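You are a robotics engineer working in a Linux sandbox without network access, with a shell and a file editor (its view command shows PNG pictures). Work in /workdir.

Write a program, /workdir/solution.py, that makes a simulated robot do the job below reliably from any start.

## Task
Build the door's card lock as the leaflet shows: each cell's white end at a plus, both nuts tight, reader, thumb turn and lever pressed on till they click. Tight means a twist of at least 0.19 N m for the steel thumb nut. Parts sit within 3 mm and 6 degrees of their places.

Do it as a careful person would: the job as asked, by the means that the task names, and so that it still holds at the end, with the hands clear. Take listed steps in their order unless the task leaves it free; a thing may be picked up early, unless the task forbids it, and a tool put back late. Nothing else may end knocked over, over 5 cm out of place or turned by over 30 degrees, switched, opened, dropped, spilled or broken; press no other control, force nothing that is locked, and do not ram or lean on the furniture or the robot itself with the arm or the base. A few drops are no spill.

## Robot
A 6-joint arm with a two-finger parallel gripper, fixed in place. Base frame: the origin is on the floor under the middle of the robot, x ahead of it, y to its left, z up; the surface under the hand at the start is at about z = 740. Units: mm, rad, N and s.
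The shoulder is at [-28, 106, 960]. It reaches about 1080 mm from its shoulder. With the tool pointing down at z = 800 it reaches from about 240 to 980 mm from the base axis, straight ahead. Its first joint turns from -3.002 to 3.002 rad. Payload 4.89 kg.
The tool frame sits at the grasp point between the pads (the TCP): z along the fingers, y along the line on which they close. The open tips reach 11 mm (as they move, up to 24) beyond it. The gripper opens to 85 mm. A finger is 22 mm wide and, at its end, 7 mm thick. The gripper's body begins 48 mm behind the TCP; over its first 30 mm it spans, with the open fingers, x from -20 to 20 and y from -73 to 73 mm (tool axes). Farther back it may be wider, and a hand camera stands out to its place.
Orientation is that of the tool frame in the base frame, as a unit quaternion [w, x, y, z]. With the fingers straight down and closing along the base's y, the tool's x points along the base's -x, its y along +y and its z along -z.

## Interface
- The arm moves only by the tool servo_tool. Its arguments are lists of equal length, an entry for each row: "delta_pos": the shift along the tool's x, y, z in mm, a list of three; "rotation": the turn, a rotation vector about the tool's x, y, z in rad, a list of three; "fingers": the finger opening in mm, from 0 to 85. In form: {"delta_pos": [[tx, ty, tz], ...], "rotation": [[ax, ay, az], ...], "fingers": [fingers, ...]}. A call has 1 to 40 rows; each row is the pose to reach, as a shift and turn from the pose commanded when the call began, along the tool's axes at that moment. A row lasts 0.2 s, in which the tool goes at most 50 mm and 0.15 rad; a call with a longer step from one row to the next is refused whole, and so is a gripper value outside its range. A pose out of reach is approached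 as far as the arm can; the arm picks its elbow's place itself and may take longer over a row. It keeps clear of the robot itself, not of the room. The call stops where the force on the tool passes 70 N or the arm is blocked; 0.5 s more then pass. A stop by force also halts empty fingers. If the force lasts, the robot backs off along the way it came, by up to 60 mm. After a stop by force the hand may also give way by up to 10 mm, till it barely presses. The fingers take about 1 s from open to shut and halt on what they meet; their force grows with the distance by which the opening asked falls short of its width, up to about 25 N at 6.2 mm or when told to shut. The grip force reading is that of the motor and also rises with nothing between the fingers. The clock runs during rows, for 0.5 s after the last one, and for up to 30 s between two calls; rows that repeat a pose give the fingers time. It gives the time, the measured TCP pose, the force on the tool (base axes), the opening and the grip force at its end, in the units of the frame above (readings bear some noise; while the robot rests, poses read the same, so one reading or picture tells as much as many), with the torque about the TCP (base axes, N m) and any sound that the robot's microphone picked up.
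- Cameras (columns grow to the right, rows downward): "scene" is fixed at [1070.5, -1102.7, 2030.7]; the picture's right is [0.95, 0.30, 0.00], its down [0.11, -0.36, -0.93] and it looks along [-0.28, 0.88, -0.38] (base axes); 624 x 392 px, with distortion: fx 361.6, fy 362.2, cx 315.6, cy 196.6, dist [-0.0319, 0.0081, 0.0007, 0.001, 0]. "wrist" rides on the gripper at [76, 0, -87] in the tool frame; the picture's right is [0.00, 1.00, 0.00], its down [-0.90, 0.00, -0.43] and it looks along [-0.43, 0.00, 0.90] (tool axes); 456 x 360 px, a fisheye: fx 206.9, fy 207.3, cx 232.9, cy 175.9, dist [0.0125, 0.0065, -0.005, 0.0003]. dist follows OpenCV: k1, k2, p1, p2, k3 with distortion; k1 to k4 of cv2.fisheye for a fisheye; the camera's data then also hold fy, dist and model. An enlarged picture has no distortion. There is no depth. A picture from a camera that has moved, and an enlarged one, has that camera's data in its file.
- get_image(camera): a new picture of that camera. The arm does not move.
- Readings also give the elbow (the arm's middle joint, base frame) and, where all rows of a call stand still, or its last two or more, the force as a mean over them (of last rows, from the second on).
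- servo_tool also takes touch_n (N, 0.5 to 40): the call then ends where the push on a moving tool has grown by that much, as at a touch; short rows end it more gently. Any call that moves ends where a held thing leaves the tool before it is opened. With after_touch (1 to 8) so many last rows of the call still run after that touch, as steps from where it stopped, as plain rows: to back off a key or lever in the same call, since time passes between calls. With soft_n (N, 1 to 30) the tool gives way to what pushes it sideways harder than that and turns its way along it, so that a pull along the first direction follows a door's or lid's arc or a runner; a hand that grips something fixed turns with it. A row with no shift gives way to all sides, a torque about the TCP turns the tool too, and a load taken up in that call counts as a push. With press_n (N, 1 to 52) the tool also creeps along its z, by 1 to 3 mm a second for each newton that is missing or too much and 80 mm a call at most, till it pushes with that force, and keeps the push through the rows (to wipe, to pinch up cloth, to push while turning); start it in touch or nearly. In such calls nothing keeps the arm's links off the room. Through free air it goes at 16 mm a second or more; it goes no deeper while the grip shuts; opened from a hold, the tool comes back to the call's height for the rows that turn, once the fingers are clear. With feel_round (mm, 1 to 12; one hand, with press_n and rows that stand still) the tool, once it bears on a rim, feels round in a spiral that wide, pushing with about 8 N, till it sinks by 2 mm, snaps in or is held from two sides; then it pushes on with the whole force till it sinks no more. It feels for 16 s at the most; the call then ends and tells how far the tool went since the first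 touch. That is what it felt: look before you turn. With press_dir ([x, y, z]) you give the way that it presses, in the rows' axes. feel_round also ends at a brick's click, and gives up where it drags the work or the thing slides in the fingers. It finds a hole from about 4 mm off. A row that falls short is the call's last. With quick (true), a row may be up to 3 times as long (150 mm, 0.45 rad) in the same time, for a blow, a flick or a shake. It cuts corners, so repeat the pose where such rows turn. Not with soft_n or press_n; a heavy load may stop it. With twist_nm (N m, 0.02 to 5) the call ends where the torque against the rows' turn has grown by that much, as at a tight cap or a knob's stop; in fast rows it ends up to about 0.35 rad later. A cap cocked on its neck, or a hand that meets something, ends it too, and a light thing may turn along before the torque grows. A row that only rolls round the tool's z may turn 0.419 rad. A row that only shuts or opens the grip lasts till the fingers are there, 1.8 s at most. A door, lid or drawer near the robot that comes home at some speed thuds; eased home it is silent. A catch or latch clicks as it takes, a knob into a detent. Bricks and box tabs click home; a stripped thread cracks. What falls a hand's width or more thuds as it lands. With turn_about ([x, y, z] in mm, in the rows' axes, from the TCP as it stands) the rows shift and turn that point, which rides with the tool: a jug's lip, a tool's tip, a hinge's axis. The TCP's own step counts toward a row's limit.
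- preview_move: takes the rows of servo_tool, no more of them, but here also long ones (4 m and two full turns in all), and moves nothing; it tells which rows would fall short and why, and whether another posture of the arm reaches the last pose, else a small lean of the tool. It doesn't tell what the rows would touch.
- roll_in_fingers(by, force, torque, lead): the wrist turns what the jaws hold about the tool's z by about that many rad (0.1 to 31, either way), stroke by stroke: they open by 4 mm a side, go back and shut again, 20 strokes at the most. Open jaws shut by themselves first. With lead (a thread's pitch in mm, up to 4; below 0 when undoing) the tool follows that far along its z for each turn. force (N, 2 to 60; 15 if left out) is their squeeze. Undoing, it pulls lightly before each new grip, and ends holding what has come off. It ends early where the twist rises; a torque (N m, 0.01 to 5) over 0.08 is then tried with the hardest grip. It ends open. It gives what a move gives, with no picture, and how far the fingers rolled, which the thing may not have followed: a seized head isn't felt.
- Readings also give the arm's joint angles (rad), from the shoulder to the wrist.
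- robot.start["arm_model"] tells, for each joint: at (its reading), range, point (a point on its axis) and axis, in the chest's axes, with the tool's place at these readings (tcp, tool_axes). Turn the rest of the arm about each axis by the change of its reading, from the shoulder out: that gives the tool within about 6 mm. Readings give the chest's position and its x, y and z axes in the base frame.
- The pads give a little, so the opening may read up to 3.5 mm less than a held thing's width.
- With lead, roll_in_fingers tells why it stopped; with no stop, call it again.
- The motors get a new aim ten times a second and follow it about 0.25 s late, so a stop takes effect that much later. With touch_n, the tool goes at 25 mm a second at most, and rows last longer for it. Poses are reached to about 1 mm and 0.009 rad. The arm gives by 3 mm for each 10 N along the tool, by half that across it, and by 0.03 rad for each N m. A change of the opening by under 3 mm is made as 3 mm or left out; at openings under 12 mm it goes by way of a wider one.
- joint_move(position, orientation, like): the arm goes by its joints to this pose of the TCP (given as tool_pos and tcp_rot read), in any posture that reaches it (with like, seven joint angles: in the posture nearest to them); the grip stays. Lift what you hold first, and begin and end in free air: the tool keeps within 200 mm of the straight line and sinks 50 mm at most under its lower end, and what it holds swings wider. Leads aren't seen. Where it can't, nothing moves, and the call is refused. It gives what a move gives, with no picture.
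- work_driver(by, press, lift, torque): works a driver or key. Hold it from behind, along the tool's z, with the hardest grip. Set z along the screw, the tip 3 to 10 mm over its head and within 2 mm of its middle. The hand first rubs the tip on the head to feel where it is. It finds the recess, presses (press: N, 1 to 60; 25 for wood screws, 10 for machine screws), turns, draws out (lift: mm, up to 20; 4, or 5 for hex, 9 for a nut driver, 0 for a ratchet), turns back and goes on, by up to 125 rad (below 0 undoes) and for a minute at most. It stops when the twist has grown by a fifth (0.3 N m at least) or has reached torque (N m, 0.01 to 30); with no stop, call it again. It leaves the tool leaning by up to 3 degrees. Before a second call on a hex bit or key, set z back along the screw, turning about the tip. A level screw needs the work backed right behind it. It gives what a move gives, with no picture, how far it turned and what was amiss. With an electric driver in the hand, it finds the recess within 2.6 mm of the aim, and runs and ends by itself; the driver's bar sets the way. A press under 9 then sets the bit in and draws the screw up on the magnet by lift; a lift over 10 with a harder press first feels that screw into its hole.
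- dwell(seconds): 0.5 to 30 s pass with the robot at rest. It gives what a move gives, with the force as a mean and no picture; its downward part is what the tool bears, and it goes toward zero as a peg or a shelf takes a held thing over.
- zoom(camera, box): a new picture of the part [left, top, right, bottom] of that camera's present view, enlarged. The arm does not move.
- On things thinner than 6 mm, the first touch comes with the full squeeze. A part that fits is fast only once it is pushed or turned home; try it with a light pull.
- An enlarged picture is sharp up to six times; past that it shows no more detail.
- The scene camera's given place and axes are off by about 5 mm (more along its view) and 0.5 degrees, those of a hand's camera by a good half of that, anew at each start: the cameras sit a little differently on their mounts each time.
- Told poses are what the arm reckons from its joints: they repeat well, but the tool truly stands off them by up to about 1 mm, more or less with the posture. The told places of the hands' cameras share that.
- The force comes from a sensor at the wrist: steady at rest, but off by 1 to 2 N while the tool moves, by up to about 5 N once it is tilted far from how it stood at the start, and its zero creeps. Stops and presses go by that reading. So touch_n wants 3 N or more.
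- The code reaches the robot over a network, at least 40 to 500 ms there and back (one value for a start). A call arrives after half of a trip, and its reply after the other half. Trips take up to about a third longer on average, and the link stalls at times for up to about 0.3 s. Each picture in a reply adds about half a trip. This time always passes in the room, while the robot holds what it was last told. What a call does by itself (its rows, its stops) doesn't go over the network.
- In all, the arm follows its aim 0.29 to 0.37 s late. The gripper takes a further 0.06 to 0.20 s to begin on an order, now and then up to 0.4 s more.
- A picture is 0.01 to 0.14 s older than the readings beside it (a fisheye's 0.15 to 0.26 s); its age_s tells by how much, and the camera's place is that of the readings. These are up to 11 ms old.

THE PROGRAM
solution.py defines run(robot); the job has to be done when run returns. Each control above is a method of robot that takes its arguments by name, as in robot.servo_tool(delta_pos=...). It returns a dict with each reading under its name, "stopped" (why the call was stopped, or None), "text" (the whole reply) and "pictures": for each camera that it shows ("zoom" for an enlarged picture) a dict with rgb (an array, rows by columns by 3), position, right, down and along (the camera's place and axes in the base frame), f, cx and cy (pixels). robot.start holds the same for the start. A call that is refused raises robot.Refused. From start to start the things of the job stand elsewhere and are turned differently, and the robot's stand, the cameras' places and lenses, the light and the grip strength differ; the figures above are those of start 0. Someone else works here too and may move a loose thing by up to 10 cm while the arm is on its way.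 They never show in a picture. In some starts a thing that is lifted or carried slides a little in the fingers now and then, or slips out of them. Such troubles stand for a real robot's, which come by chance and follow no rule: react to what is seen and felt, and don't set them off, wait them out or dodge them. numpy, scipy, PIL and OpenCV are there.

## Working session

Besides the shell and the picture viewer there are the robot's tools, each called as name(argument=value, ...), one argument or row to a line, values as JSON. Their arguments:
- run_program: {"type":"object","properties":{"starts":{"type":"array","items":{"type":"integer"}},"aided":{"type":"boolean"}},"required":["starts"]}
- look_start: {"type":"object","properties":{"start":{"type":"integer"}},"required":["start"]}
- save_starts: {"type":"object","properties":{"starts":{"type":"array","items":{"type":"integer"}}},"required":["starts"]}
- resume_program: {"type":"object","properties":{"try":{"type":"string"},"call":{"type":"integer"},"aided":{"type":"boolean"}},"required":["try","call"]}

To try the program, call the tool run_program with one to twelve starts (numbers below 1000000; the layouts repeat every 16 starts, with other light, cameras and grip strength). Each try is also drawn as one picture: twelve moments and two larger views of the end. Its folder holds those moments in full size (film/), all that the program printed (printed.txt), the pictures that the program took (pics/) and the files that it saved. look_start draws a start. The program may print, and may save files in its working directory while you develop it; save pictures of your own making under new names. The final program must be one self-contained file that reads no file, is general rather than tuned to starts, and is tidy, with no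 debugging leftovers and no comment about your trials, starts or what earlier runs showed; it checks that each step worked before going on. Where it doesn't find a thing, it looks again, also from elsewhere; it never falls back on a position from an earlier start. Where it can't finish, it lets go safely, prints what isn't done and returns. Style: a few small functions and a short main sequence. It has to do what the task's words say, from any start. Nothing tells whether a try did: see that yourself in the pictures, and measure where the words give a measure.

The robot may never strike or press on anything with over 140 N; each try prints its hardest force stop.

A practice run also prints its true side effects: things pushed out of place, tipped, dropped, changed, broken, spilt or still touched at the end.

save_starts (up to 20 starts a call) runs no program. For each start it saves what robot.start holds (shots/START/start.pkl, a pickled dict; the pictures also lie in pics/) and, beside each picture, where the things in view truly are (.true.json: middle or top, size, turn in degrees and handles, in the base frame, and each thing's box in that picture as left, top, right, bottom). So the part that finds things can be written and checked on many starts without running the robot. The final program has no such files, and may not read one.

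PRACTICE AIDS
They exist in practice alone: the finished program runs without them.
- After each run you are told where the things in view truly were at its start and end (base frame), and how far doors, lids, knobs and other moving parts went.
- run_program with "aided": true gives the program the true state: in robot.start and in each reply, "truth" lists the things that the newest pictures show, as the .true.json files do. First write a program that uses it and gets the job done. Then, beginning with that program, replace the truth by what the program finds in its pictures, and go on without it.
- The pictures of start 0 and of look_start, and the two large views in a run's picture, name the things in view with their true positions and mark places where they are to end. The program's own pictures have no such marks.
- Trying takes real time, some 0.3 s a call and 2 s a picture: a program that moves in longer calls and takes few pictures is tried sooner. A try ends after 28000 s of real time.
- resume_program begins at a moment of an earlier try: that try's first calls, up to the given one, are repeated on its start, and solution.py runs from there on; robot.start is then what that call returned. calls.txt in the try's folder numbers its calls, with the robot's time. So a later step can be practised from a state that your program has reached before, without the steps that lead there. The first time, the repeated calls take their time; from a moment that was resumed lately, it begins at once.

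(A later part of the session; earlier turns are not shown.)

```bash
cd /workdir && cat dev/p4.py
```

```text
# ---------------------------------------------------------------- the bench

@dataclass(eq=False)
class Thing:
    kind: Kind
    pose: np.ndarray = None
    fitted: object = None  # the step that put it on the door
    astray: bool = False   # it may lie anywhere and any way up

    @property
    def middle(self):
        return apply(self.pose, self.kind.middle)


def nearest_views(views, point):
    return sorted(views, key=lambda view: norm(view.pixels(apply(inv(view.camera), [point])) / view.rgb.shape[1::-1] - 0.5))


def whiter_ahead(T, views):
    """By how much a cell at T looks whiter at its x end, and greener at the other."""
    along, total = np.array([(x, y, 7) for x in (-21, -18, -15, 15, 18, 21) for y in (-2, 2)]), 0
    for view in views:
        local = apply(inv(view.camera) @ T, along)
        if view.shows(local).all() and not view.cover.hides(apply(T, along), view.camera[:3, 3]).any():
            red, green, _ = np.log(view.rgb[tuple(np.int32(view.pixels(local).round()).T[::-1])] + 12).T
            total += (red - green) @ np.sign(along[:, 0]) / 6
    return total


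class Bench:
    """Knows where the door and the parts are."""
    STOCK = {COVER: 1, READER: 1, HOLDER: 1, REST: 1, LEVER: 1, CASSETTE: 1, BOARD: 1, MOTOR: 1, BUSH: 1, NUT: 2, TURN: 1, CELL: 4}
    SIZE = (1040, 660)

    def __init__(self, arm):
        self.arm, self.things, self.door, self.wood = arm, [], None, None
        self.held, self.in_hand = None, None
        self.places, self.snags = [], []  # where parts lay at first; tool poses at which a grip went wrong

    @property
    def table(self):
        return self.door.pose[2, 3] - DOOR.stand

    def solids(self, point, within, *but):
        return joined(t.kind.shape.bulk().moved(t.pose) for t in self.things
                      if t not in but and norm(t.middle - point) < t.kind.radius + within)

    def known(self, but):
        return [t for t in self.things if t is not but and not t.astray]

    def level(self, point, height):
        """A frame with the door's axes, at a height over the table."""
        return pose(*point[:2], self.table + height) @ spin(heading(self.door.pose))

    def guesses(self, thing, views, frame, size, count):
        """Fits of an upright thing, the best first, where nothing else is known to lie."""
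        found, kind = [], thing.kind
        free = [c for c in candidates(kind, views, frame, size, self.wood, 3 * count) if not self.taken(thing, c[1])]
        for score, guess in free[:count]:
            near = nearest_views(views, apply(guess, kind.middle))
            for way in (0, PI) if kind is COVER else (0,):
                best = self.refit(thing, guess @ spin(way), near[:1 + (kind.radius > 60)])
                if not self.taken(thing, best.pose):
                    found.append((score + best.sure, best))
        return [best for _, best in sorted(found, key=lambda f: -f[0])]

    def taken(self, thing, T):
        """Whether something else fills that place."""
        column = apply(T, thing.kind.middle) + np.outer(np.arange(0, 30, 5), UP)
        return any(t.kind.shape.distance(apply(inv(t.pose), column)) < 0
                   for t in self.known(thing) if t.kind is not (RACK if thing.kind.stand else REST))

    def refit(self, thing, guess, views):
        """Fits a thing near a guess: flat where it stands upright with room round it, else at any height and tilt."""
        kind = thing.kind
        if kind is CELL and whiter_ahead(guess, views) < -0.17:
            guess = guess @ tipped(CELL.middle, (0, 0, PI))
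        around = self.solids(apply(guess, kind.middle), kind.radius + 60, thing)
        foot = apply(guess, kind.points) * [1, 1, 0] + (self.table + 2) * UP
        upright = guess[2, 2] > 0.998 and abs(guess[2, 3] - self.table - kind.stand) < 2
        if upright and (kind.stand or around.distance(foot) > -0.5):
            guess = pose(*guess[:2, 3], self.table + kind.stand) @ spin(heading(guess))
            slack = (5, 5, 0.3, 0.006, 0.006, 0.15)
        else:
            slack = (5, 5, 3, 0.002 if kind is CELL else 0.1, 0.1, 0.15)
        best = fit(kind.shape + around.moved(inv(guess)), guess, views, slack, np.clip(kind.radius / 6, 3, 12))
        best.pose = raised(best.pose, max(0, self.table - apply(best.pose, kind.points)[:, 2].min()))
        return best

    def find_door(self):
        arm = self.arm
        bearing = np.arctan2(*(arm.tool[:3, 3] - arm.AXIS)[1::-1])
        views = []
        for swing in 0.7 * np.array([0, -1, 0, 1, 2, 1, 0, -1, -2, -3]):
            ahead = pose(*arm.AXIS) @ spin(bearing + swing) @ pose(620, 0, TABLE + DOOR.stand)
            arm.move(arm.viewpoint(ahead[:3, 3], 400, bearing + swing))
            views.append(arm.look())
            self.wood = wood_colour(views)
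            for score, guess in candidates(DOOR, views[-1:], ahead, (700, 1000), self.wood, 2):
                if score < 0.45 and len(views) < 4:
                    break
                arm.move(arm.viewpoint(guess[:3, 3], 400))
                close = [arm.look(guess[:3, 3], 440)]
                guess = candidates(DOOR, close, guess, (120, 120), self.wood, 1)[0][1]
                best = max(fit(DOOR.shape, guess @ spin(way), close, (8, 8, 6, 0.005, 0.005, 0.05), 12) for way in (0, PI))
                log("door", swing, score, best.support, best.pose[:3, 3])
                if best.support > 0.6:
                    self.door = Thing(DOOR, pose(*best.pose[:3, 3]) @ spin(heading(best.pose)), True)
                    self.things.append(self.door)
                    return close
        raise Trouble("the door was not found")

    def calibrate(self, views):
        """Feels the height of the door's plate, then finds how the camera truly sits from views of the door."""
        arm, door = self.arm, self.door.pose
        facing = heading(door) + PI / 2
        spot = apply(door, [(LEVER_AT + TURN_AT) / 2, 0, tip_reach(0)])
        arm.opening = 0
        arm.move(tool_pose(spot + 100 * UP, facing), tool_pose(spot + 20 * UP, facing))
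        if not arm.feel(-45 * UP, 4):
            raise Trouble("the door's plate was not felt")
        door[2, 3] = arm.tool[2, 3] - tip_reach(0)
        arm.opening = 60
        arm.move(raised(arm.aim, 70))
        for u, distance, turn in ((110, 190, 0), (40, 190, 1.6), (0, 360, 1.6), (0, 360, -1.6), (-40, 190, -1.6), (-100, 190, 0)):
            arm.move(arm.viewpoint(apply(door, [u, 0, 0]), distance, facing + turn))
            views.append(arm.look(apply(door, [u, 0, 0]), 0.8 * distance))
        best = fit(DOOR.shape, door, views, (6, 6, 0.05, 0.001, 0.001, 0.02), 14, (3, 3, 6, 0.005, 0.005, 0.005))
        log("calib", best.support, best.pose[:3, 3], turn_of(best.pose), best.mount[:3, 3], 1000 * turn_of(best.mount))
        if best.support < 0.7:
            raise Trouble("the pictures of the door do not agree")
        self.door.pose, arm.mount_error = best.pose, best.mount

    def overview(self):
        facing = heading(self.door.pose) + PI / 2
        views = []
        for u, v in ((-390, -190), (-390, 100), (-150, 100), (90, 100), (330, 100), (330, -190), (90, -190), (-150, -190)):
            point = apply(self.door.pose, [u, v, -DOOR.stand])
            self.travel(self.arm.viewpoint(point, 430, facing))
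            views.append(self.arm.look(point, 350))
        return views

    def survey(self):
        """Finds the leaflet and all the parts."""
        middle, views = self.door.pose[:3, 3], self.overview()
        behind = self.level(apply(self.door.pose, [0, 160 + LEAFLET.middle[1], 0]), 0)
        self.things += [Thing(LEAFLET, f.pose) for f in self.guesses(Thing(LEAFLET), views, behind, (400, 180), 3)[:1]]
        self.things.append(Thing(NEIGHBOURS, self.level(middle, 0)))
        out_of_sight = self.door.pose @ pose(0, -150, -300)
        for kind, number in self.STOCK.items():
            found = self.guesses(Thing(kind), views, self.level(middle, kind.stand), self.SIZE, 2 * number + 5)
            for _ in range(number):
                thing = Thing(kind, out_of_sight, astray=True)
                found = [f for f in found if not self.taken(thing, f.pose)]
                if found:
                    log("survey", kind.name, found[0].sure, apply(inv(self.door.pose), found[0].pose[:3, 3]))
                    thing = Thing(kind, found[0].pose, astray=found.pop(0).sure < 0.4)
                self.things.append(thing)
            if kind is LEVER:
                self.things += [Thing(k, out_of_sight) for k in (RACK, LONG, SHORT)]
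                self.find_rack()
        self.places = [t.middle for t in self.known(None) if t.kind in self.STOCK]

    def find_rack(self):
        """The lever shows where the spindles' block stands, and so where the spindles are that were left in it."""
        lever, rack = self.loose(LEVER)[0], self.loose(RACK)[0]
        self.locate(lever)
        rack.pose = lever.pose @ pose(-ON_RACK[LEVER], 0, -LEVER.stand)
        for spindle in self.loose(LONG) + self.loose(SHORT):
            if not spindle.astray:
                spindle.pose = rack.pose @ pose(ON_RACK[spindle.kind], 0, spindle.kind.stand)
        return rack.pose

    def loose(self, kind):
        return [t for t in self.things if t.kind is kind and not t.fitted]

    def free_places(self, thing):
        """Poses for a thing on the table, between the places where things lay: within easy reach, with room all round."""
        spots = [(a + b) / 2 for a, b in product(self.places, repeat=2) if a[0] <= b[0]]
        spots = [spot for spot in spots if 380 < norm((spot - self.arm.AXIS)[:2]) < 780]
        foot = np.vstack([thing.kind.points, thing.kind.points / 2]) * [1, 1, 0] + 2 * UP
        ranked = []
        for spot in spots:
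            around = self.solids(spot, thing.kind.radius + 50, thing)
            for way in range(4):
                T = self.level(spot, 0) @ spin(way * PI / 2)
                gap = around.distance(apply(T, foot))
                if gap > 12:
                    ranked.append((norm(spot - thing.middle) - 12 * min(gap, 50), T))
        ranked.sort(key=lambda r: r[0])
        return [T @ spin(turn) for _, T in ranked[:24] for turn in ((0, PI / 4) if thing.kind.radius < 50 else (0,))]

    def ground(self, points, margin):
        """The height of whatever lies under each point, grown by a margin."""
        feet, heights = points * [1, 1, 0] + self.table * UP, np.full(len(points), float(margin))
        for t in self.things:
            near = np.flatnonzero(norm((points - t.middle)[:, :2], axis=1) < t.kind.radius + 2 * margin)
            if t is not self.held:
                heights[near] = np.maximum(heights[near], t.kind.shape.escape(apply(inv(t.pose), feet[near]), t.pose[2, :3], margin))
        return self.table + heights

    def in_the_open(self, point):
        return self.ground(point[None], 0)[0] < self.table + 130 and 300 < norm((point - self.arm.AXIS)[:2]) < 1120

    def route(self, *goals):
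        """Poses that lead over the goals and clear everything; what the hand holds is kept low, with room to slide."""
        arm, path = self.arm, [self.arm.aim]
        points, pace, floor = hand_points(round(max(arm.opening, arm.state["grip_width"])), 7), 3, 45
        if self.held:
            kind = self.held.kind
            slid = apply(self.in_hand, kind.points) + [0, 0, kind.height / 4]
            points, pace, floor = np.vstack([points, apply(self.in_hand, kind.points), slid[::2]]), 2, 18
        for goal in goals:
            path += arm.line(path[-1], goal, 12)
        swept = np.vstack([apply(T, points) for T in path])
        lifts = (np.maximum(self.ground(swept, 12), self.table + floor) - swept[:, 2]).reshape(len(path), -1).max(1)
        heights = [T[2, 3] + (lift if self.held else max(lift, 0)) for T, lift in zip(path, lifts)]
        stops = [0, *range(0, len(path), pace), len(path) - 1, len(path) - 1]
        return [raised(path[k], max(heights[max(0, k - pace):k + pace + 1]) - path[k][2, 3]) for k in stops]

    def travel(self, goal):
        """Goes up, over and down; a part is taken round the front of the door where that keeps it lower."""
        routes = [self.route(goal)]
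        if self.held:
            across = apply(inv(self.door.pose) @ goal @ self.in_hand, self.held.kind.middle)[1]
            front = pose(*-(across + 70 + self.held.kind.radius) * self.door.pose[:3, 1]) @ goal
            routes += [self.route(front, goal)] if abs(across) < 60 and self.arm.reaches(front) else []
            routes.sort(key=lambda route: sum(((T @ self.in_hand)[2, 3] - self.table) ** 2 for T in route))
        self.arm.move(*routes[0], goal, speed=32 if self.held else 48)

    def look_down(self, point, distance, size, yaw=None, aside=0):
        """Takes a picture of a point from above, or from as near to that as there is room."""
        points, homeward = hand_points(self.arm.opening, 12), unit(self.arm.AXIS - point * [1, 1, 0])
        for retreat in (0, 50, 100, 160):
            for tool in self.arm.viewpoints(point + aside + retreat * homeward, distance, yaw):
                if self.solids(tool[:3, 3], 230).distance(apply(tool, points)) > 15:
                    self.travel(tool)
                    return self.arm.look(point, size)
        raise Trouble("there is no room to look from")

    def inspect(self, thing):
        """Looks closely at the place where a thing stood upright; gives the pictures if it is still there."""
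        kind, middle, views = thing.kind, thing.middle, []
        distance, size = max(260 + self.table - middle[2], 2 * kind.radius), 2 * kind.radius + 60
        for aside in (0, -90):
            views.append(self.look_down(middle, distance, size, aside=aside * self.door.pose[:3, 1]))
            best = self.refit(thing, thing.pose, views)
            log("inspect", kind.name, best.sure, best.support, (inv(thing.pose) @ best.pose)[:3, 3])
            if best.sure < 0.7:
                frame = self.level(middle, thing.pose[2, 3] - self.table)
                best = max([best] + self.guesses(thing, views[::-1], frame, (50, 50), 3)[:1])
                log("   again", best.sure, best.support, (inv(thing.pose) @ best.pose)[:3, 3])
            if best.sure > 0.55:
                thing.pose = best.pose
                return views

    def rate(self, thing, guess, views, depth):
        """Fits a thing freely. It is less sure as it sinks towards `depth` into the table or other things."""
        kind, centred = thing.kind, guess @ pose(*thing.kind.middle)
        around = self.solids(centred[:3, 3], kind.radius + 60, thing)
        shape = kind.shape.moved(pose(*-kind.middle)) + around.moved(inv(centred))
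        best = fit(shape, centred, views, (5, 5, 5, 0.2, 0.2, 0.2), np.clip(kind.radius / 4, 5, 12))
        best.pose = plainest(kind, best.pose @ pose(*-kind.middle))
        points = apply(best.pose, kind.points)
        in_hollow = joined(t.kind.hollows.moved(t.pose) for t in self.things).escape(points, UP, 2) > 0
        sunk = max(self.table - points[:, 2].min(), -around.distance(np.where(in_hollow[:, None], 1e3, points)))
        best.sure *= np.clip((depth - sunk) / 5, 0, 1)
        if kind is CELL:
            best.sure *= min(1, abs(whiter_ahead(best.pose, views)) / 0.2 / len(views))
        return best

    def hunches(self, thing, views, point, size, heights, count):
        """For each way that a thing may lie, its likeliest poses as (score, pose); known things are left aside."""
        for view in views:
            view.ignore(t for t in self.known(thing) if t.kind is not NEIGHBOURS and (thing.kind, t.kind) != (CELL, HOLDER))
        for lie, in_lie in lies_of(thing.kind):
            found = [c for height in heights for c in candidates(lie, views, self.level(point, height), size, self.wood, count)]
            yield from ((score, T @ in_lie) for score, T in sorted(found, key=lambda c: -c[0])[:count + 1])

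    def leads(self, thing, views, point, size):
        """The places that are most worth a close look for a thing."""
        found, places = [], []
        for score, guess in self.hunches(thing, views, point, size, (0, DOOR.stand), 3 + len(views) // 2):
            best = self.rate(thing, guess, nearest_views(views, apply(guess, thing.kind.middle))[:1], 25)
            found.append((score + best.sure, apply(best.pose, thing.kind.middle)))
        for merit, place in sorted(found, key=lambda f: -f[0]):
            if merit > 0.8 and self.in_the_open(place) and all(norm((place - other)[:2]) > 30 for other in places):
                places.append(place)
        log("leads", [apply(inv(self.door.pose), p).round() for p in places[:5]])
        return places[:5]

    def examine(self, thing, point, hint, leeway=30):
        """Looks from three sides for a thing that lies near a point, any way up; gives the best fit and the pictures."""
        kind, turn = thing.kind, CHANCE.uniform(0, PI)
        views = [self.look_down(point, max(270, 2 * kind.radius), 2 * kind.radius + 80, aside=apply(spin(turn + way), [65, 0, 0]))
                 for way in (0, 2.1, 4.2)]

        def merit(found):
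            return (found.sure - 0.33) * len(kind.shape.seen_from((inv(found.pose) @ views[0].camera)[:3, 3]))

        guesses = [T for _, T in self.hunches(thing, views, point, (80, 80), range(0, 80, 10), 2)] + [hint]
        best = max((self.rate(thing, guess, views, 9) for guess in guesses), key=merit)
        for over in (OVER, (0, PI, 0), (0, 0, PI)):
            best = max(best, self.rate(thing, best.pose @ tipped(kind.middle, over), views, 9), key=merit)
        for _ in range(12):
            if 0.25 < best.sure < 0.75:
                shake = pose(z=CHANCE.normal(2, 4)) @ tipped(apply(best.pose, kind.middle), CHANCE.normal(0, (0.25, 0.25, 0.03)))
                best = max(best, self.rate(thing, shake @ best.pose, views, 9), key=merit)
        log("examine", kind.name, best.sure, apply(best.pose, kind.middle), "door", apply(inv(self.door.pose) @ best.pose, kind.middle), "tilt", np.degrees(np.arccos(best.pose[2, 2].clip(-1, 1))))
        middle = apply(best.pose, kind.middle)
        if best.sure > 0.45 and norm((middle - point)[:2]) > leeway:
            return self.examine(thing, middle, best.pose, 2 * leeway)
        return best, views

    def whereabouts(self, thing):
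        """Places to look for a thing: where it was, round that place, and then all over the bench."""
        place = np.r_[thing.middle[:2], max(thing.middle[2], self.table)]
        if thing.astray:
            yield place
        yield from self.leads(thing, [self.look_down(place, 420, 350)], place, (330, 330))[:3]
        if thing.kind in (LONG, SHORT):
            yield apply(self.find_rack(), thing.kind.middle + [ON_RACK[thing.kind], 0, thing.kind.stand])
        yield from self.leads(thing, self.overview(), self.door.pose[:3, 3], self.SIZE)

    def locate(self, thing):
        """Finds a loose thing, and gives pictures of it."""
        views, sightings = not thing.astray and self.inspect(thing), []
        if views:
            return views
        for place in self.whereabouts(thing):
            best, views = self.examine(thing, place, thing.pose)
            if best.sure > 0.45:
                sightings.append((best.sure - norm(place - thing.middle) / 2000, best, views))
            if best.sure > 0.6:
                sightings = sightings[-1:]
                break
        if not sightings:
            for other in self.things:
                other.astray |= other.kind in self.STOCK and not other.fitted
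            raise Lost(f"the {thing.kind.name} was not found")
        _, best, views = max(sightings, key=lambda s: s[0])
        thing.pose, thing.astray = self.refit(thing, best.pose, views).pose, False
        return views
```

```bash
cd /workdir && cat dev/p6.py dev/p9.py dev/e6.py dev/mk.sh dev/rp.py dev/sum.sh dev/e9.py
```

```text
def set_down(bench, grasp, seat):
    """Puts the held thing on the table."""
    arm, thing = bench.arm, bench.held
    lift(bench)
    bench.travel(raised(seat @ grasp.rest, 10) @ grasp.tool)
    arm.feel(-15 * UP, 4, 1.5)
    release(bench)
    thing.pose, thing.astray = seat, True


def tighten(bench, nut):
    """Screws a nut down its stud until the twist at the wrist is well over what counts as tight."""
    arm = bench.arm
    tool = tool_pose(nut.pose[:3, 3] + (4 + tip_reach(26)) * UP, yaw_and_lean(arm.tool)[0])
    arm.opening, stopped = 38.0, None
    bench.travel(raised(tool, 15))
    arm.settle(tool, (0, 0, 0))
    for _ in range(6):
        stopped = arm.call("roll_in_fingers", by=31, force=15, torque=NUT_TWIST, lead=1)
        log("   rolled", (tool - arm.tool)[:3, 3], arm.state["text"].split("fingers rolled")[-1].replace("\n", " "))
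        if stopped or tool[2, 3] - arm.tool[2, 3] > 8:
            break
    arm.grip(40)
    arm.move(raised(arm.aim, 45), speed=25)
    if "torque asked" not in (stopped or ""):
        raise Trouble("the nut does not come tight")


def press_home(bench, thing):
    """Presses on a part's top with the shut fingertips, ever harder, until it clicks."""
    arm = bench.arm
    if not arm.clicked:
        top = apply(thing.pose, [0, 0, thing.kind.height]) + tip_reach(0) * UP
        arm.grip(0)
        bench.travel(tool_pose(top + 12 * UP, yaw_and_lean(arm.tool)[0]))
        if not arm.feel(-18 * UP, 4, 1.5) or arm.tool[2, 3] > top[2] + 4:
            raise Trouble(f"the {thing.kind.name} does not stand on its place")
        log("   top", arm.tool[2, 3] - top[2])
        for force in (14, 22, 30, 36):
            if not arm.clicked:
                arm.feel(-(force / 3 + 5) * UP, np.clip(force - arm.state["force"][2], 4, force), 0.7)
                log("   pressed", force, arm.clicked, arm.tool[2, 3] - top[2], arm.state["force"])
        arm.move(raised(arm.aim, 40), speed=25)
        arm.grip(70)
    if not arm.clicked:
        raise Trouble(f"the {thing.kind.name} does not click")


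# ---------------------------------------------------------------- the job

NUT_TWIST = 0.3
INSIDE = [
    Step(LONG, pose(LEVER_AT, 0, -30), 30, 5),
    Step(SHORT, pose(TURN_AT, 0, -30), 30, 5),
    Step(MOTOR, pose(MOTOR_AT, 0, -6.8), 7, 3),
    Step(CASSETTE, pose(LEVER_AT), 45, 5),
    Step(HOLDER, pose(HOLDER_AT, 0, -6.8), 7, 4.5, nudges=((0, 0), (0, 0), (0.5, 0.3), (-0.5, -0.3))),
    Step(BOARD, pose(BOARD_AT, 0, 3.2), 8, 3),
    *[Step(CELL, pose(u, 0, 3.1) @ spin(side * PI / 2), 7, 4.5, host=HOLDER, nudges=((0.4, 0), (0.4, 0), (1.3, 0), (-0.5, 0)))
      for u, side in zip(SLOTS, PLUS_SIDE)],
]
OUTSIDE = [
    Step(COVER, pose(z=-10), 29, 4),
    *[Step(NUT, pose(u, 0, 19), 13, 9, tighten) for u in STUDS],
    Step(BUSH, pose(LEVER_AT, 0, 19), 26, 5),
    Step(READER, pose(HOLDER_AT, 0, 16), 3, 2.1, press_home),
    Step(TURN, pose(TURN_AT, 0, 19), 13, 4, press_home),
    Step(LEVER, pose(LEVER_AT, 0, 27), 18, 4, press_home),
]


def seats_of(bench, step):
    host = next(t for t in bench.things if t.kind is step.host)
    return [host.pose @ step.at @ spin(2 * PI * k / step.kind.symmetry) for k in range(step.kind.symmetry)]


def grasp_to_fit(bench, thing, seats):
    """A grasp and a seat for a part as it lies, if there are any. Tall parts can be fitted with a leaning hand."""
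    choice = choose_grasp(bench, thing, fitting_grasps(thing.kind), seats)
    return choice or thing.kind.stand and choose_grasp(bench, thing, pinching_grasps(thing, False), seats)


def grasp_to_shift(bench, thing):
    places = bench.free_places(thing)
    choices = (choose_grasp(bench, thing, pinching_grasps(thing, True, skew), places) for skew in (0, 0.18, -0.18, 0.33, -0.33))
    return next(filter(None, choices), None)


def handiest(bench, step):
    """The loose part of a step's kind that is easiest to take."""
    def cost(thing):
        choice = grasp_to_fit(bench, thing, seats_of(bench, step))
        return choice[0].cost if choice else 1e3
    things = bench.loose(step.kind)
    return min(things, key=cost) if len(things) > 1 else things[0]


def shift(bench, thing, views):
    """Moves a part that lies awkwardly to a free place, and turns it upright as far as the hand can."""
    choice = grasp_to_shift(bench, thing)
    if not choice:
        raise Trouble(f"there is no way to take the {thing.kind.name}")
    log("SHIFT", thing.kind.name, apply(inv(bench.door.pose), choice[1][:3, 3]))
    grip(bench, thing, choice[0], views)
    set_down(bench, *choice)


def advance(bench, step, thing):
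    """Does what a part needs next, as it is found: shifts it, or fits it. Tells whether it then sits in its place."""
    views, seats = bench.locate(thing), seats_of(bench, step)
    seat = next((seat for seat in seats if sits(thing, seat, step.rest)), None)
    if seat is not None and not step.finish and seated(bench, thing, seat):
        return True
    if seat is None or not step.finish:
        choice = grasp_to_fit(bench, thing, seats)
        if not choice:
            shift(bench, thing, views)
            return False
        grasp, seat = choice
        grip(bench, thing, grasp, views)
        bench.arm.clicked = False
        insert(bench, step, seat)
        release(bench)
    if step.finish:
        step.finish(bench, thing)
    return seated(bench, thing, seat)


def clear_hand(bench):
    """After trouble: puts down what the hand still holds, opens it and lifts it clear."""
    arm, thing = bench.arm, bench.held
    if thing and arm.grip(0) > 2:
        tool, width = inv(bench.in_hand), round(arm.state["grip_width"])
        grasp = Grasp(0, tool, width, resting(thing.kind, tool, width))
        try:
            for seat in bench.free_places(thing):
                if room(bench, thing, raised(seat @ grasp.rest, 4.5), grasp) > 2:
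                    return set_down(bench, grasp, seat)
        except Trouble as trouble:
            print(trouble)
        if arm.grip(0) > 2:
            arm.feel(-110 * UP, 4)
    if thing:
        thing.pose, bench.held = bench.level(apply(arm.tool @ bench.in_hand, thing.kind.middle), 0), None
    arm.grip(min(85, max(arm.opening, arm.state["grip_width"] + 6)))
    arm.move(raised(arm.aim, 45), speed=25)


def do(bench, step):
    """Fits one part, looking and trying again after trouble."""
    thing, searches, troubled = handiest(bench, step), 0, False
    bench.arm.clicked = False
    for _ in range(14):
        try:
            if troubled:
                clear_hand(bench)
            troubled = False
            if advance(bench, step, thing):
                thing.fitted = step
                return log.after_step(bench, step)
        except Trouble as trouble:
            print(f"{step.kind.name}: {trouble}")
            log("TROUBLE", trouble, "call", bench.arm.robot.calls)
            log.after_trouble(bench, thing, trouble)
            thing.astray, troubled, searches = True, True, searches + isinstance(trouble, Lost)
        if searches == 3:
            break
    raise Trouble(f"the {step.kind.name} could not be fitted")


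def undone(bench, steps):
    return [step for step in steps if not any(t.fitted is step for t in bench.things)]


def audit(bench, steps):
    """Looks again at the parts of these steps; one that has left its seat counts as loose again."""
    door = bench.door.pose
    views = [bench.look_down(apply(door, [u, 0, 0]), 190, 150, aside=-70 * door[:3, 1]) for u in (HOLDER_AT, 0, TURN_AT - 25)]
    for thing in [t for t in bench.things if t.fitted in steps]:
        seat = min(seats_of(bench, thing.fitted), key=lambda seat: norm(seat - thing.pose))
        if not seated(bench, thing, seat, nearest_views(views, thing.middle)[0]):
            thing.fitted = None


def build(bench):
    """Fits the inner parts, makes sure of them before the cover hides them, and fits the outer parts."""
    for _ in range(3):
        for step in undone(bench, INSIDE):
            do(bench, step)
        audit(bench, INSIDE)
        if not undone(bench, INSIDE):
            break
    else:
        raise Trouble("the inner parts do not stay in their places")
    for step in undone(bench, OUTSIDE):
        do(bench, step)


def withdraw(bench):
    """Leaves the hand empty, open and well over the work."""
    try:
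        if bench.held:
            clear_hand(bench)
        bench.arm.grip(min(85, max(bench.arm.opening, bench.arm.state["grip_width"] + 6)))
        bench.arm.move(raised(bench.arm.aim, 80), speed=25)
    except Trouble as trouble:
        print(trouble)


def run(robot):
    bench = Bench(Arm(robot))
    try:
        bench.calibrate(bench.find_door())
        bench.survey()
        build(bench)
    except Trouble as trouble:
        print(f"Stopped: {trouble}.")
    withdraw(bench)
    missing = [step.kind.name for step in undone(bench, INSIDE + OUTSIDE)]
    print(f"Not fitted: {', '.join(missing)}." if missing else "The lock is built.")


def log(*a):
    np.set_printoptions(precision=2, suppress=True, linewidth=200)
    open("log.txt", "a").write(" ".join(f"{x:.2f}" if isinstance(x, (float, np.floating)) else str(x) for x in a) + "\n")


class Spy:
    def __init__(self, robot, calls=0):
        self.robot, self.start, self.calls, self.Refused, self.truth = robot, robot.start, calls, robot.Refused, {}

    def __getattr__(self, name):
        def call(**k):
            self.calls += 1
            if _time.process_time() > 1800 or self.calls > 900:
                log("GAVE UP: dev time limit")
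                raise DevAbort()
            r = getattr(self.robot, name)(**k)
            if r.get("truth"):
                self.truth = r["truth"]
            t = r["text"]
            extra = [l for l in t.split("\n") if not l.startswith(("clock", "tool_pos", "tcp_rot", "force", "ft_torque", "grip_", "joint", "elbow", "chest", "mean force"))]
            open("texts.txt", "a").write(f"{self.calls} {name} {[(a, b) for a, b in k.items() if a not in ('delta_pos', 'rotation', 'fingers', 'box')]} {r.get('tool_pos')} {r.get('force')} {r.get('ft_torque')} {r.get('grip_width')} {' | '.join(l for l in extra if not l.startswith('joints allow'))[:500] if name not in ('zoom', 'get_image') else ''}\n")
            return r
        return call


def checkpoint(bench, name, **more):
    import pickle
    arm = bench.arm
    spy = arm.robot
    K = {id(v): k for k, v in globals().items() if isinstance(v, Kind)}
    pickle.dump(dict(calls=spy.calls, state={k: v for k, v in arm.state.items() if k != "pictures"}, lens=arm.lens, mount=arm.mount, mount_error=arm.mount_error, opening=arm.opening, wood=bench.wood,
                     things=[(K[id(t.kind)], t.pose, ("step", STEPS.index(t.fitted)) if t.fitted in STEPS else t.fitted, t.astray) for t in bench.things], held=bench.things.index(bench.held) if bench.held else None,
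                     in_hand=bench.in_hand, more=more, aim=arm.aim, places=bench.places), open(f"cp_{name}.pkl", "wb"))
    log("CHECKPOINT", name, "call", spy.calls)


def restore(robot, path):
    import pickle
    d = pickle.load(open(path, "rb"))
    arm = Arm.__new__(Arm)
    arm.robot, arm.state, arm.lens, arm.mount, arm.mount_error, arm.opening = Spy(robot, d["calls"]), d["state"], d["lens"], d["mount"], d["mount_error"], d["opening"]
    if "tool_pos" in robot.start:
        arm.state = robot.start
    arm.aim, arm.clicked = d.get("aim", arm.tool), False
    bench = Bench(arm)
    bench.places = d.get("places", [])
    bench.wood, bench.things = d["wood"], [Thing(globals()[k], T, f, a is True) for k, T, f, a in d["things"]]
    bench.door, bench.in_hand = bench.things[0], d["in_hand"]
    for t in bench.things[1:]:
        if isinstance(t.fitted, tuple):
            t.fitted = STEPS[t.fitted[1]]
        elif t.fitted:
            t.fitted = min((s for s in STEPS if s.kind is t.kind), key=lambda s: norm(seats_of(bench, s)[0][:3, 3] - t.pose[:3, 3]))
    if not any(t.kind is NEIGHBOURS for t in bench.things):
        bench.things.append(Thing(NEIGHBOURS, bench.level(bench.door.pose[:3, 3], 0)))
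    bench.held = None if d["held"] is None else bench.things[d["held"]]
    return bench, d["more"]


def after_trouble(bench, thing, trouble):
    checkpoint(bench, f"trouble{bench.arm.robot.calls}")
    log("   truth", [(apply(inv(bench.door.pose), t["centre"]).round().tolist(), round(t["yaw"] - np.degrees(heading(bench.door.pose))), t["tilt"]) for t in bench.arm.robot.truth or [] if thing.kind.name.split()[-1] in t["name"] and "holder" not in t["name"].replace(thing.kind.name, "") and "rest" not in t["name"]])


def after_step(bench, step):
    seat = seats_of(bench, step)[0]
    mid = apply(seat, step.kind.middle)
    near = [t for t in bench.arm.robot.truth or [] if step.kind.name.split()[-1] in t["name"] and "holder" not in t["name"].replace(step.kind.name, "") and "rest" not in t["name"]]
    if near:
        t = min(near, key=lambda t: norm(np.subtract(t["centre"], mid)))
        log("TRUTH", step.kind.name, (np.subtract(t["centre"], mid) @ bench.door.pose[:3, :3]).round(1), "yaw", round(np.degrees(wrap(np.radians(t["yaw"]) - heading(seat)))), "tilt", t["tilt"])
    log("cpu", _time.process_time(), _time.time() % 10000)
    checkpoint(bench, f"{STEPS.index(step) + 1}")


class DevAbort(Exception):
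    pass


import time as _time
STEPS = INSIDE + OUTSIDE
def _miss(T, arm, last=[None]):
    if last[0] != arm.state["clock"]:
        log("   miss", T[:3, 3], np.degrees(turn_of(T)), arm.state["force"], arm.state["clock"])
    last[0] = arm.state["clock"]


log.after_trouble, log.after_step, log.miss = after_trouble, after_step, _miss
import time as _time
T0 = _time.time()


class DevAbort(Exception):
    pass


def finish(bench):
    try:
        build(bench) if undone(bench, INSIDE) else [do(bench, step) for step in undone(bench, OUTSIDE)]
        log("ALL DONE", bench.arm.state["clock"], bench.arm.robot.calls)
    except Trouble as t:
        log("GAVE UP", t)
    withdraw(bench)
    checkpoint(bench, "end")


def run(robot):
    bench = Bench(Arm(Spy(robot)))
    bench.calibrate(bench.find_door())
    bench.survey()
    checkpoint(bench, "0")
    finish(bench)
#!/bin/bash
cd /workdir; cat dev/p[0-9].py > dev/lock.py; cat dev/lock.py $1 > solution.py
"""offline helpers: rebuild views of a run"""
import sys,re,glob,time; sys.path.insert(0,'/workdir/dev')
from lock import *
import lock
from io2 import *
np.set_printoptions(precision=2,suppress=True,linewidth=200)
class R: start={}; Refused=Exception
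def quiet(): lock.log=lambda *a:None
def loud(): lock.log=lambda *a:print(*[f"{x:.2f}" if isinstance(x,(float,np.floating)) else x for x in a])
def cp(run,name): return restore(R,f'/workdir/runs/{run}/cp_{name}.pkl')[0]
def calls(run):
    out={};pos=None
    for l in open(f'/workdir/runs/{run}/texts.txt'):
        n,name=l.split()[:2]
        m=re.search(r'\] \[([-\d., ]+)\] \[[-\d., ]+\] \[[-\d., ]+\] ([\d.]+)',l)
        if m: pos=([float(x) for x in m[1].split(',')],float(m[2]))
        out[int(n)]=(name,pos)
    return out
def view(run,n,b,C={}):
    if run not in C: C[run]=calls(run)
    name,(pos,w)=C[run][n]
    f=sorted(glob.glob(f'/workdir/runs/{run}/pics/*_zoom.png'),key=lambda s:int(s.split('/')[-1].split('_')[0]))[zooms(run).index(n)]
    p=load(f); arm=b.arm
    tool=pose(*pos,turn_of(told_camera(p)@inv(arm.mount)))
    return View(p,tool,tool@arm.mount@arm.mount_error,hand_shape(round(w)).moved(tool))
def zooms(run,a=0,z=10**6): return [n for n,(name,_) in calls(run).items() if name=='zoom' and a<=n<=z]
def dframe(b,p): return apply(inv(b.door.pose),p)
#!/bin/bash
# sum.sh run-prefix
cd /workdir
for d in runs/$1*; do echo "== $d"; grep -E "TROUBLE|SHIFT|GAVE|ALL DONE|   truth" $d/log.txt | sed 's/; the commanded pose is now the measured one//; s/\.0\b//g; s/stopped in row [0-9]*: the held thing left the tool/SLIP/' | awk '/   truth/{printf " %s", substr($0,4,110); next} {printf "\n%s", $0}' | cut -c1-200 | head -${2:-14}; echo; grep TRUTH $d/log.txt | python -c "
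import sys,re
o=[]
for l in sys.stdin:
    m=re.match(r'TRUTH (.*) \[(.*)\] yaw (\S+) tilt (\S+)',l)
    if not m: continue
    d=[float(x) for x in m[2].split()]; y=float(m[3]); n=m[1]
    sym={'cell':360,'lever':360,'lock cover':360,'thumb nut':1,'nylon bush':1,'long spindle':90,'short spindle':90,'spring cassette':90}.get(n,180)
    y=(y+sym/2)%sym-sym/2
    if max(map(abs,d))>1.6 or abs(y)>3 or (float(m[4])>1 and n!='cell'): o.append(f'{n} {d} yaw {y} tilt {m[4]}')
print('   off:',' | '.join(o))"; echo "   feel $(grep -c "feel round" $d/log.txt) wiggle $(grep -c wiggle $d/log.txt)"; done


def run(robot):
    import os
    bench, _ = restore(robot, CP)
    arm = bench.arm
    step = undone(bench, STEPS)[0]
    thing = handiest(bench, step)
    views, seats = bench.locate(thing), seats_of(bench, step)
    grasp, seat = grasp_to_fit(bench, thing, seats)
    grip(bench, thing, grasp, views)
    lift(bench)
    check_hold(bench)
    bench.travel(raised(seat, step.entry + 10) @ inv(bench.in_hand))
    for nudge in NUDGES:
        view = check_hold(bench)
        goal = drift(bench, view, step.kind.shape.moved(view.tool @ bench.in_hand), step.host) @ seat
        miss = lambda: (inv(goal) @ arm.tool @ bench.in_hand)[:3, 3].round(1).tolist()
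        arm.settle(raised(goal @ pose(*nudge), step.entry + 3) @ inv(bench.in_hand), bench.in_hand[:3, 3])
        out = [nudge, miss()]
        arm.feel(-(miss()[2] + 1) * UP, 4, 1.5)
        out.append(miss())
        if miss()[2] > step.rest:
            arm.wiggle()
            out += ["W", miss(), arm.state["force"]]
            arm.feel(-(miss()[2] + 1) * UP, 4, 1.5)
            out.append(miss())
        print(*out, np.degrees(turn_of(inv(bench.in_hand) @ inv(grasp.tool))).round(1))
        arm.move(raised(arm.aim, step.entry + 6 - miss()[2]), speed=10)
CP = "/workdir/runs/031_start7/cp_7.pkl"
NUDGES = [(0.3, 0), (1.3, 0), (-0.6, 0), (1.8, 0.5), (-1.1, -0.5), (0.3, 1), (1.3, -1), (-0.6, 1), (0.3, 0)]
```

```bash
cd /workdir && sed -n '/^def insert/,/^def release/p' dev_bak035/p5.py; cat dev/ed.py; for f in dev/t2[4-7].py; do echo "## $f"; cat $f; done; for d in runs/034_* runs/035_*; do awk '/wiggle|feel round/{n++} /height/{if(n>2) print FILENAME, n; n=0}' $d/log.txt; done
```

```text
def insert(bench, step, seat):
    """Lowers the held thing into its seat, aiming by the camera and feeling for the hole where it is stopped."""
    arm, kind = bench.arm, step.kind

    def aim():
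        view = check_hold(bench)
        return drift(bench, view, kind.shape.moved(view.tool @ bench.in_hand), step.host) @ seat

    def gap():
        log.miss(inv(goal) @ arm.tool @ bench.in_hand, arm)
        return (arm.tool @ bench.in_hand)[2, 3] - goal[2, 3]

    lift(bench)
    check_hold(bench)
    bench.travel(raised(seat, step.entry + 10) @ inv(bench.in_hand))
    goal = aim()
    for attempt, nudge in enumerate(step.nudges or [(0, 0)] * 5):
        arm.settle(raised(goal @ pose(*nudge), step.entry + 3) @ inv(bench.in_hand), bench.in_hand[:3, 3])
        stopped_at = np.inf
        while True:
            arm.feel(-(gap() + 1) * UP, 4, 1.5)
            if not step.rest < gap() < stopped_at - 1.5:
                break
            stopped_at = gap()
            if attempt and not step.nudges:
                log("   feel round")
                arm.servo([arm.aim] * 3, press_n=9, feel_round=2.5, press_dir=(-arm.tool[2, :3]).tolist())
            else:
                log("   wiggle")
                arm.wiggle()
        goal = aim()
        log("   height", height_over(kind, arm.tool @ bench.in_hand, goal))
        if height_over(kind, arm.tool @ bench.in_hand, goal) < step.rest + 0.8:
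            return
        arm.move(raised(arm.aim, step.entry + 3 - gap()), speed=10)
    raise Trouble(f"the {kind.name} does not go into its place")


def release(bench):
def sub(path, old, new, count=1):
    path='/workdir/dev/'+path
    s=open(path).read()
    assert old in s, (path, old[:60])
    open(path,'w').write(s.replace(old,new,count))
def between(path, a, b, new):
    path='/workdir/dev/'+path
    s=open(path).read()
    i=s.index(a); j=s.index(b,i) if b else len(s)
    open(path,'w').write(s[:i]+new+s[j:])
## dev/t24.py
from rp import *
ims=[]
for run,n in [(a.split(':')[0],int(a.split(':')[1])) for a in sys.argv[1:]]:
    b=cp(run,0); n=min(zooms(run),key=lambda z:abs(z-n)); v=view(run,n,b)
    im=np.uint8(255*(v.rgb[::-1,::-1]/255)**0.75).copy(); cv2.putText(im,f'{run[4:]}:{n}',(3,14),0,0.5,(255,255,0),1); ims.append(im)
save('m.png',tile(ims,3))
## dev/t25.py
from rp import *
def test(run,kind,ns):
    b=cp(run,0); quiet()
    g=fitting_grasps(kind)[0]
    ih=inv(g.tool)
    for n in ns:
        v=view(run,n,b); out=[]; t0=time.time()
        for dz,pv in product((0,6,12,18),(-0.4,-0.2,0,0.2,0.4)):
            s=pose(z=15+dz,turn=(0,pv,0))@pose(z=-15)@ih
            f=fit(kind.shape.moved(s),v.tool,[v],(3, 0.5, 3, 0.03, 0.1, 0.05), 5)
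            T=inv(v.tool)@f.pose@s
            out.append((f.sure,f.support,T[:3,3]-ih[:3,3],np.degrees(turn_of(T@inv(ih)))[1]))
        print(run,n,'%.1fs'%(time.time()-t0))
        for o in sorted(out,key=lambda o:-o[0])[:6]: print('   %.2f %.2f'%o[:2],o[2],'%.1f'%o[3])
test('035_start54',SHORT,(71,74,81)); test('035_start48',LONG,(50,52))
## dev/t26.py
from rp import *
import collections
def why(bench, thing, T, grasp):
    arm, tool, hand = bench.arm, T @ grasp.tool, hand_points(grasp.width + grasp.gape + 5, 3)
    if not handy(tool): return 'handy'
    if not (arm.reaches(tool) and arm.reaches(raised(tool, 100))): return 'reach'
    points, joints = apply(tool, np.vstack([hand, hand_points(grasp.width, 3)])), arm.posture(tool)[2]
    if points[:, 2].min() < bench.table + 0.4: return 'table'
    if (bench.ground(joints, 60) > joints[:, 2]).any(): return 'joints'
    if thing.kind.shape.escape(apply(grasp.tool, hand), way_out(tool) @ T[:3, :3]).any(): return 'self'
    d=[(t.kind.shape.distance(apply(inv(t.pose),points)),t.kind.name) for t in bench.things if t is not thing]
    return 'ok' if min(d)[0]>0.5 else min(d)[1]
if __name__=='__main__':
  run,c,kind=sys.argv[1],sys.argv[2],globals()[sys.argv[3]]
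  b=cp(run,c); quiet(); th=b.loose(kind)[0]
  print(dframe(b,th.middle),(inv(b.door.pose)@th.pose)[:3,:3])
  for tt in (False,True):
    G=pinching_grasps(th,tt)
    print(len(G),collections.Counter(why(b,th,th.pose,g) for g in G))
    ok=[g for g in G if why(b,th,th.pose,g)=='ok']
    seats=b.free_places(th) if tt else seats_of(b,next(s for s in STEPS if s.kind is kind))
    print(len(seats),collections.Counter(why(b,th,raised(s@g.rest,4.5),g) for g in ok[::1+len(ok)//40] for s in seats))
## dev/t27.py
from rp import *
run='035_start56'
b=cp(run,0); quiet()
z=zooms(run,0,51); print(z)
ov=[view(run,n,b) for n in z[-13:-5]]
b.things=[t for t in b.things if t.kind in (DOOR,LEAFLET,NEIGHBOURS,COVER,READER)]
for kind in (HOLDER,REST):
    for s,g in candidates(kind,ov,b.level(b.door.pose[:3,3],0),b.SIZE,b.wood,10):
        f=b.refit(Thing(kind),g,nearest_views(ov,apply(g,kind.middle))[:1+(kind.radius>60)])
        print(kind.name,'%.2f %.2f'%(s,f.sure),dframe(b,g[:3,3]),b.taken(Thing(kind),f.pose))
print([(t.kind.name,dframe(b,t.pose[:3,3])) for t in b.things])
runs/035_start54/log.txt 5
```

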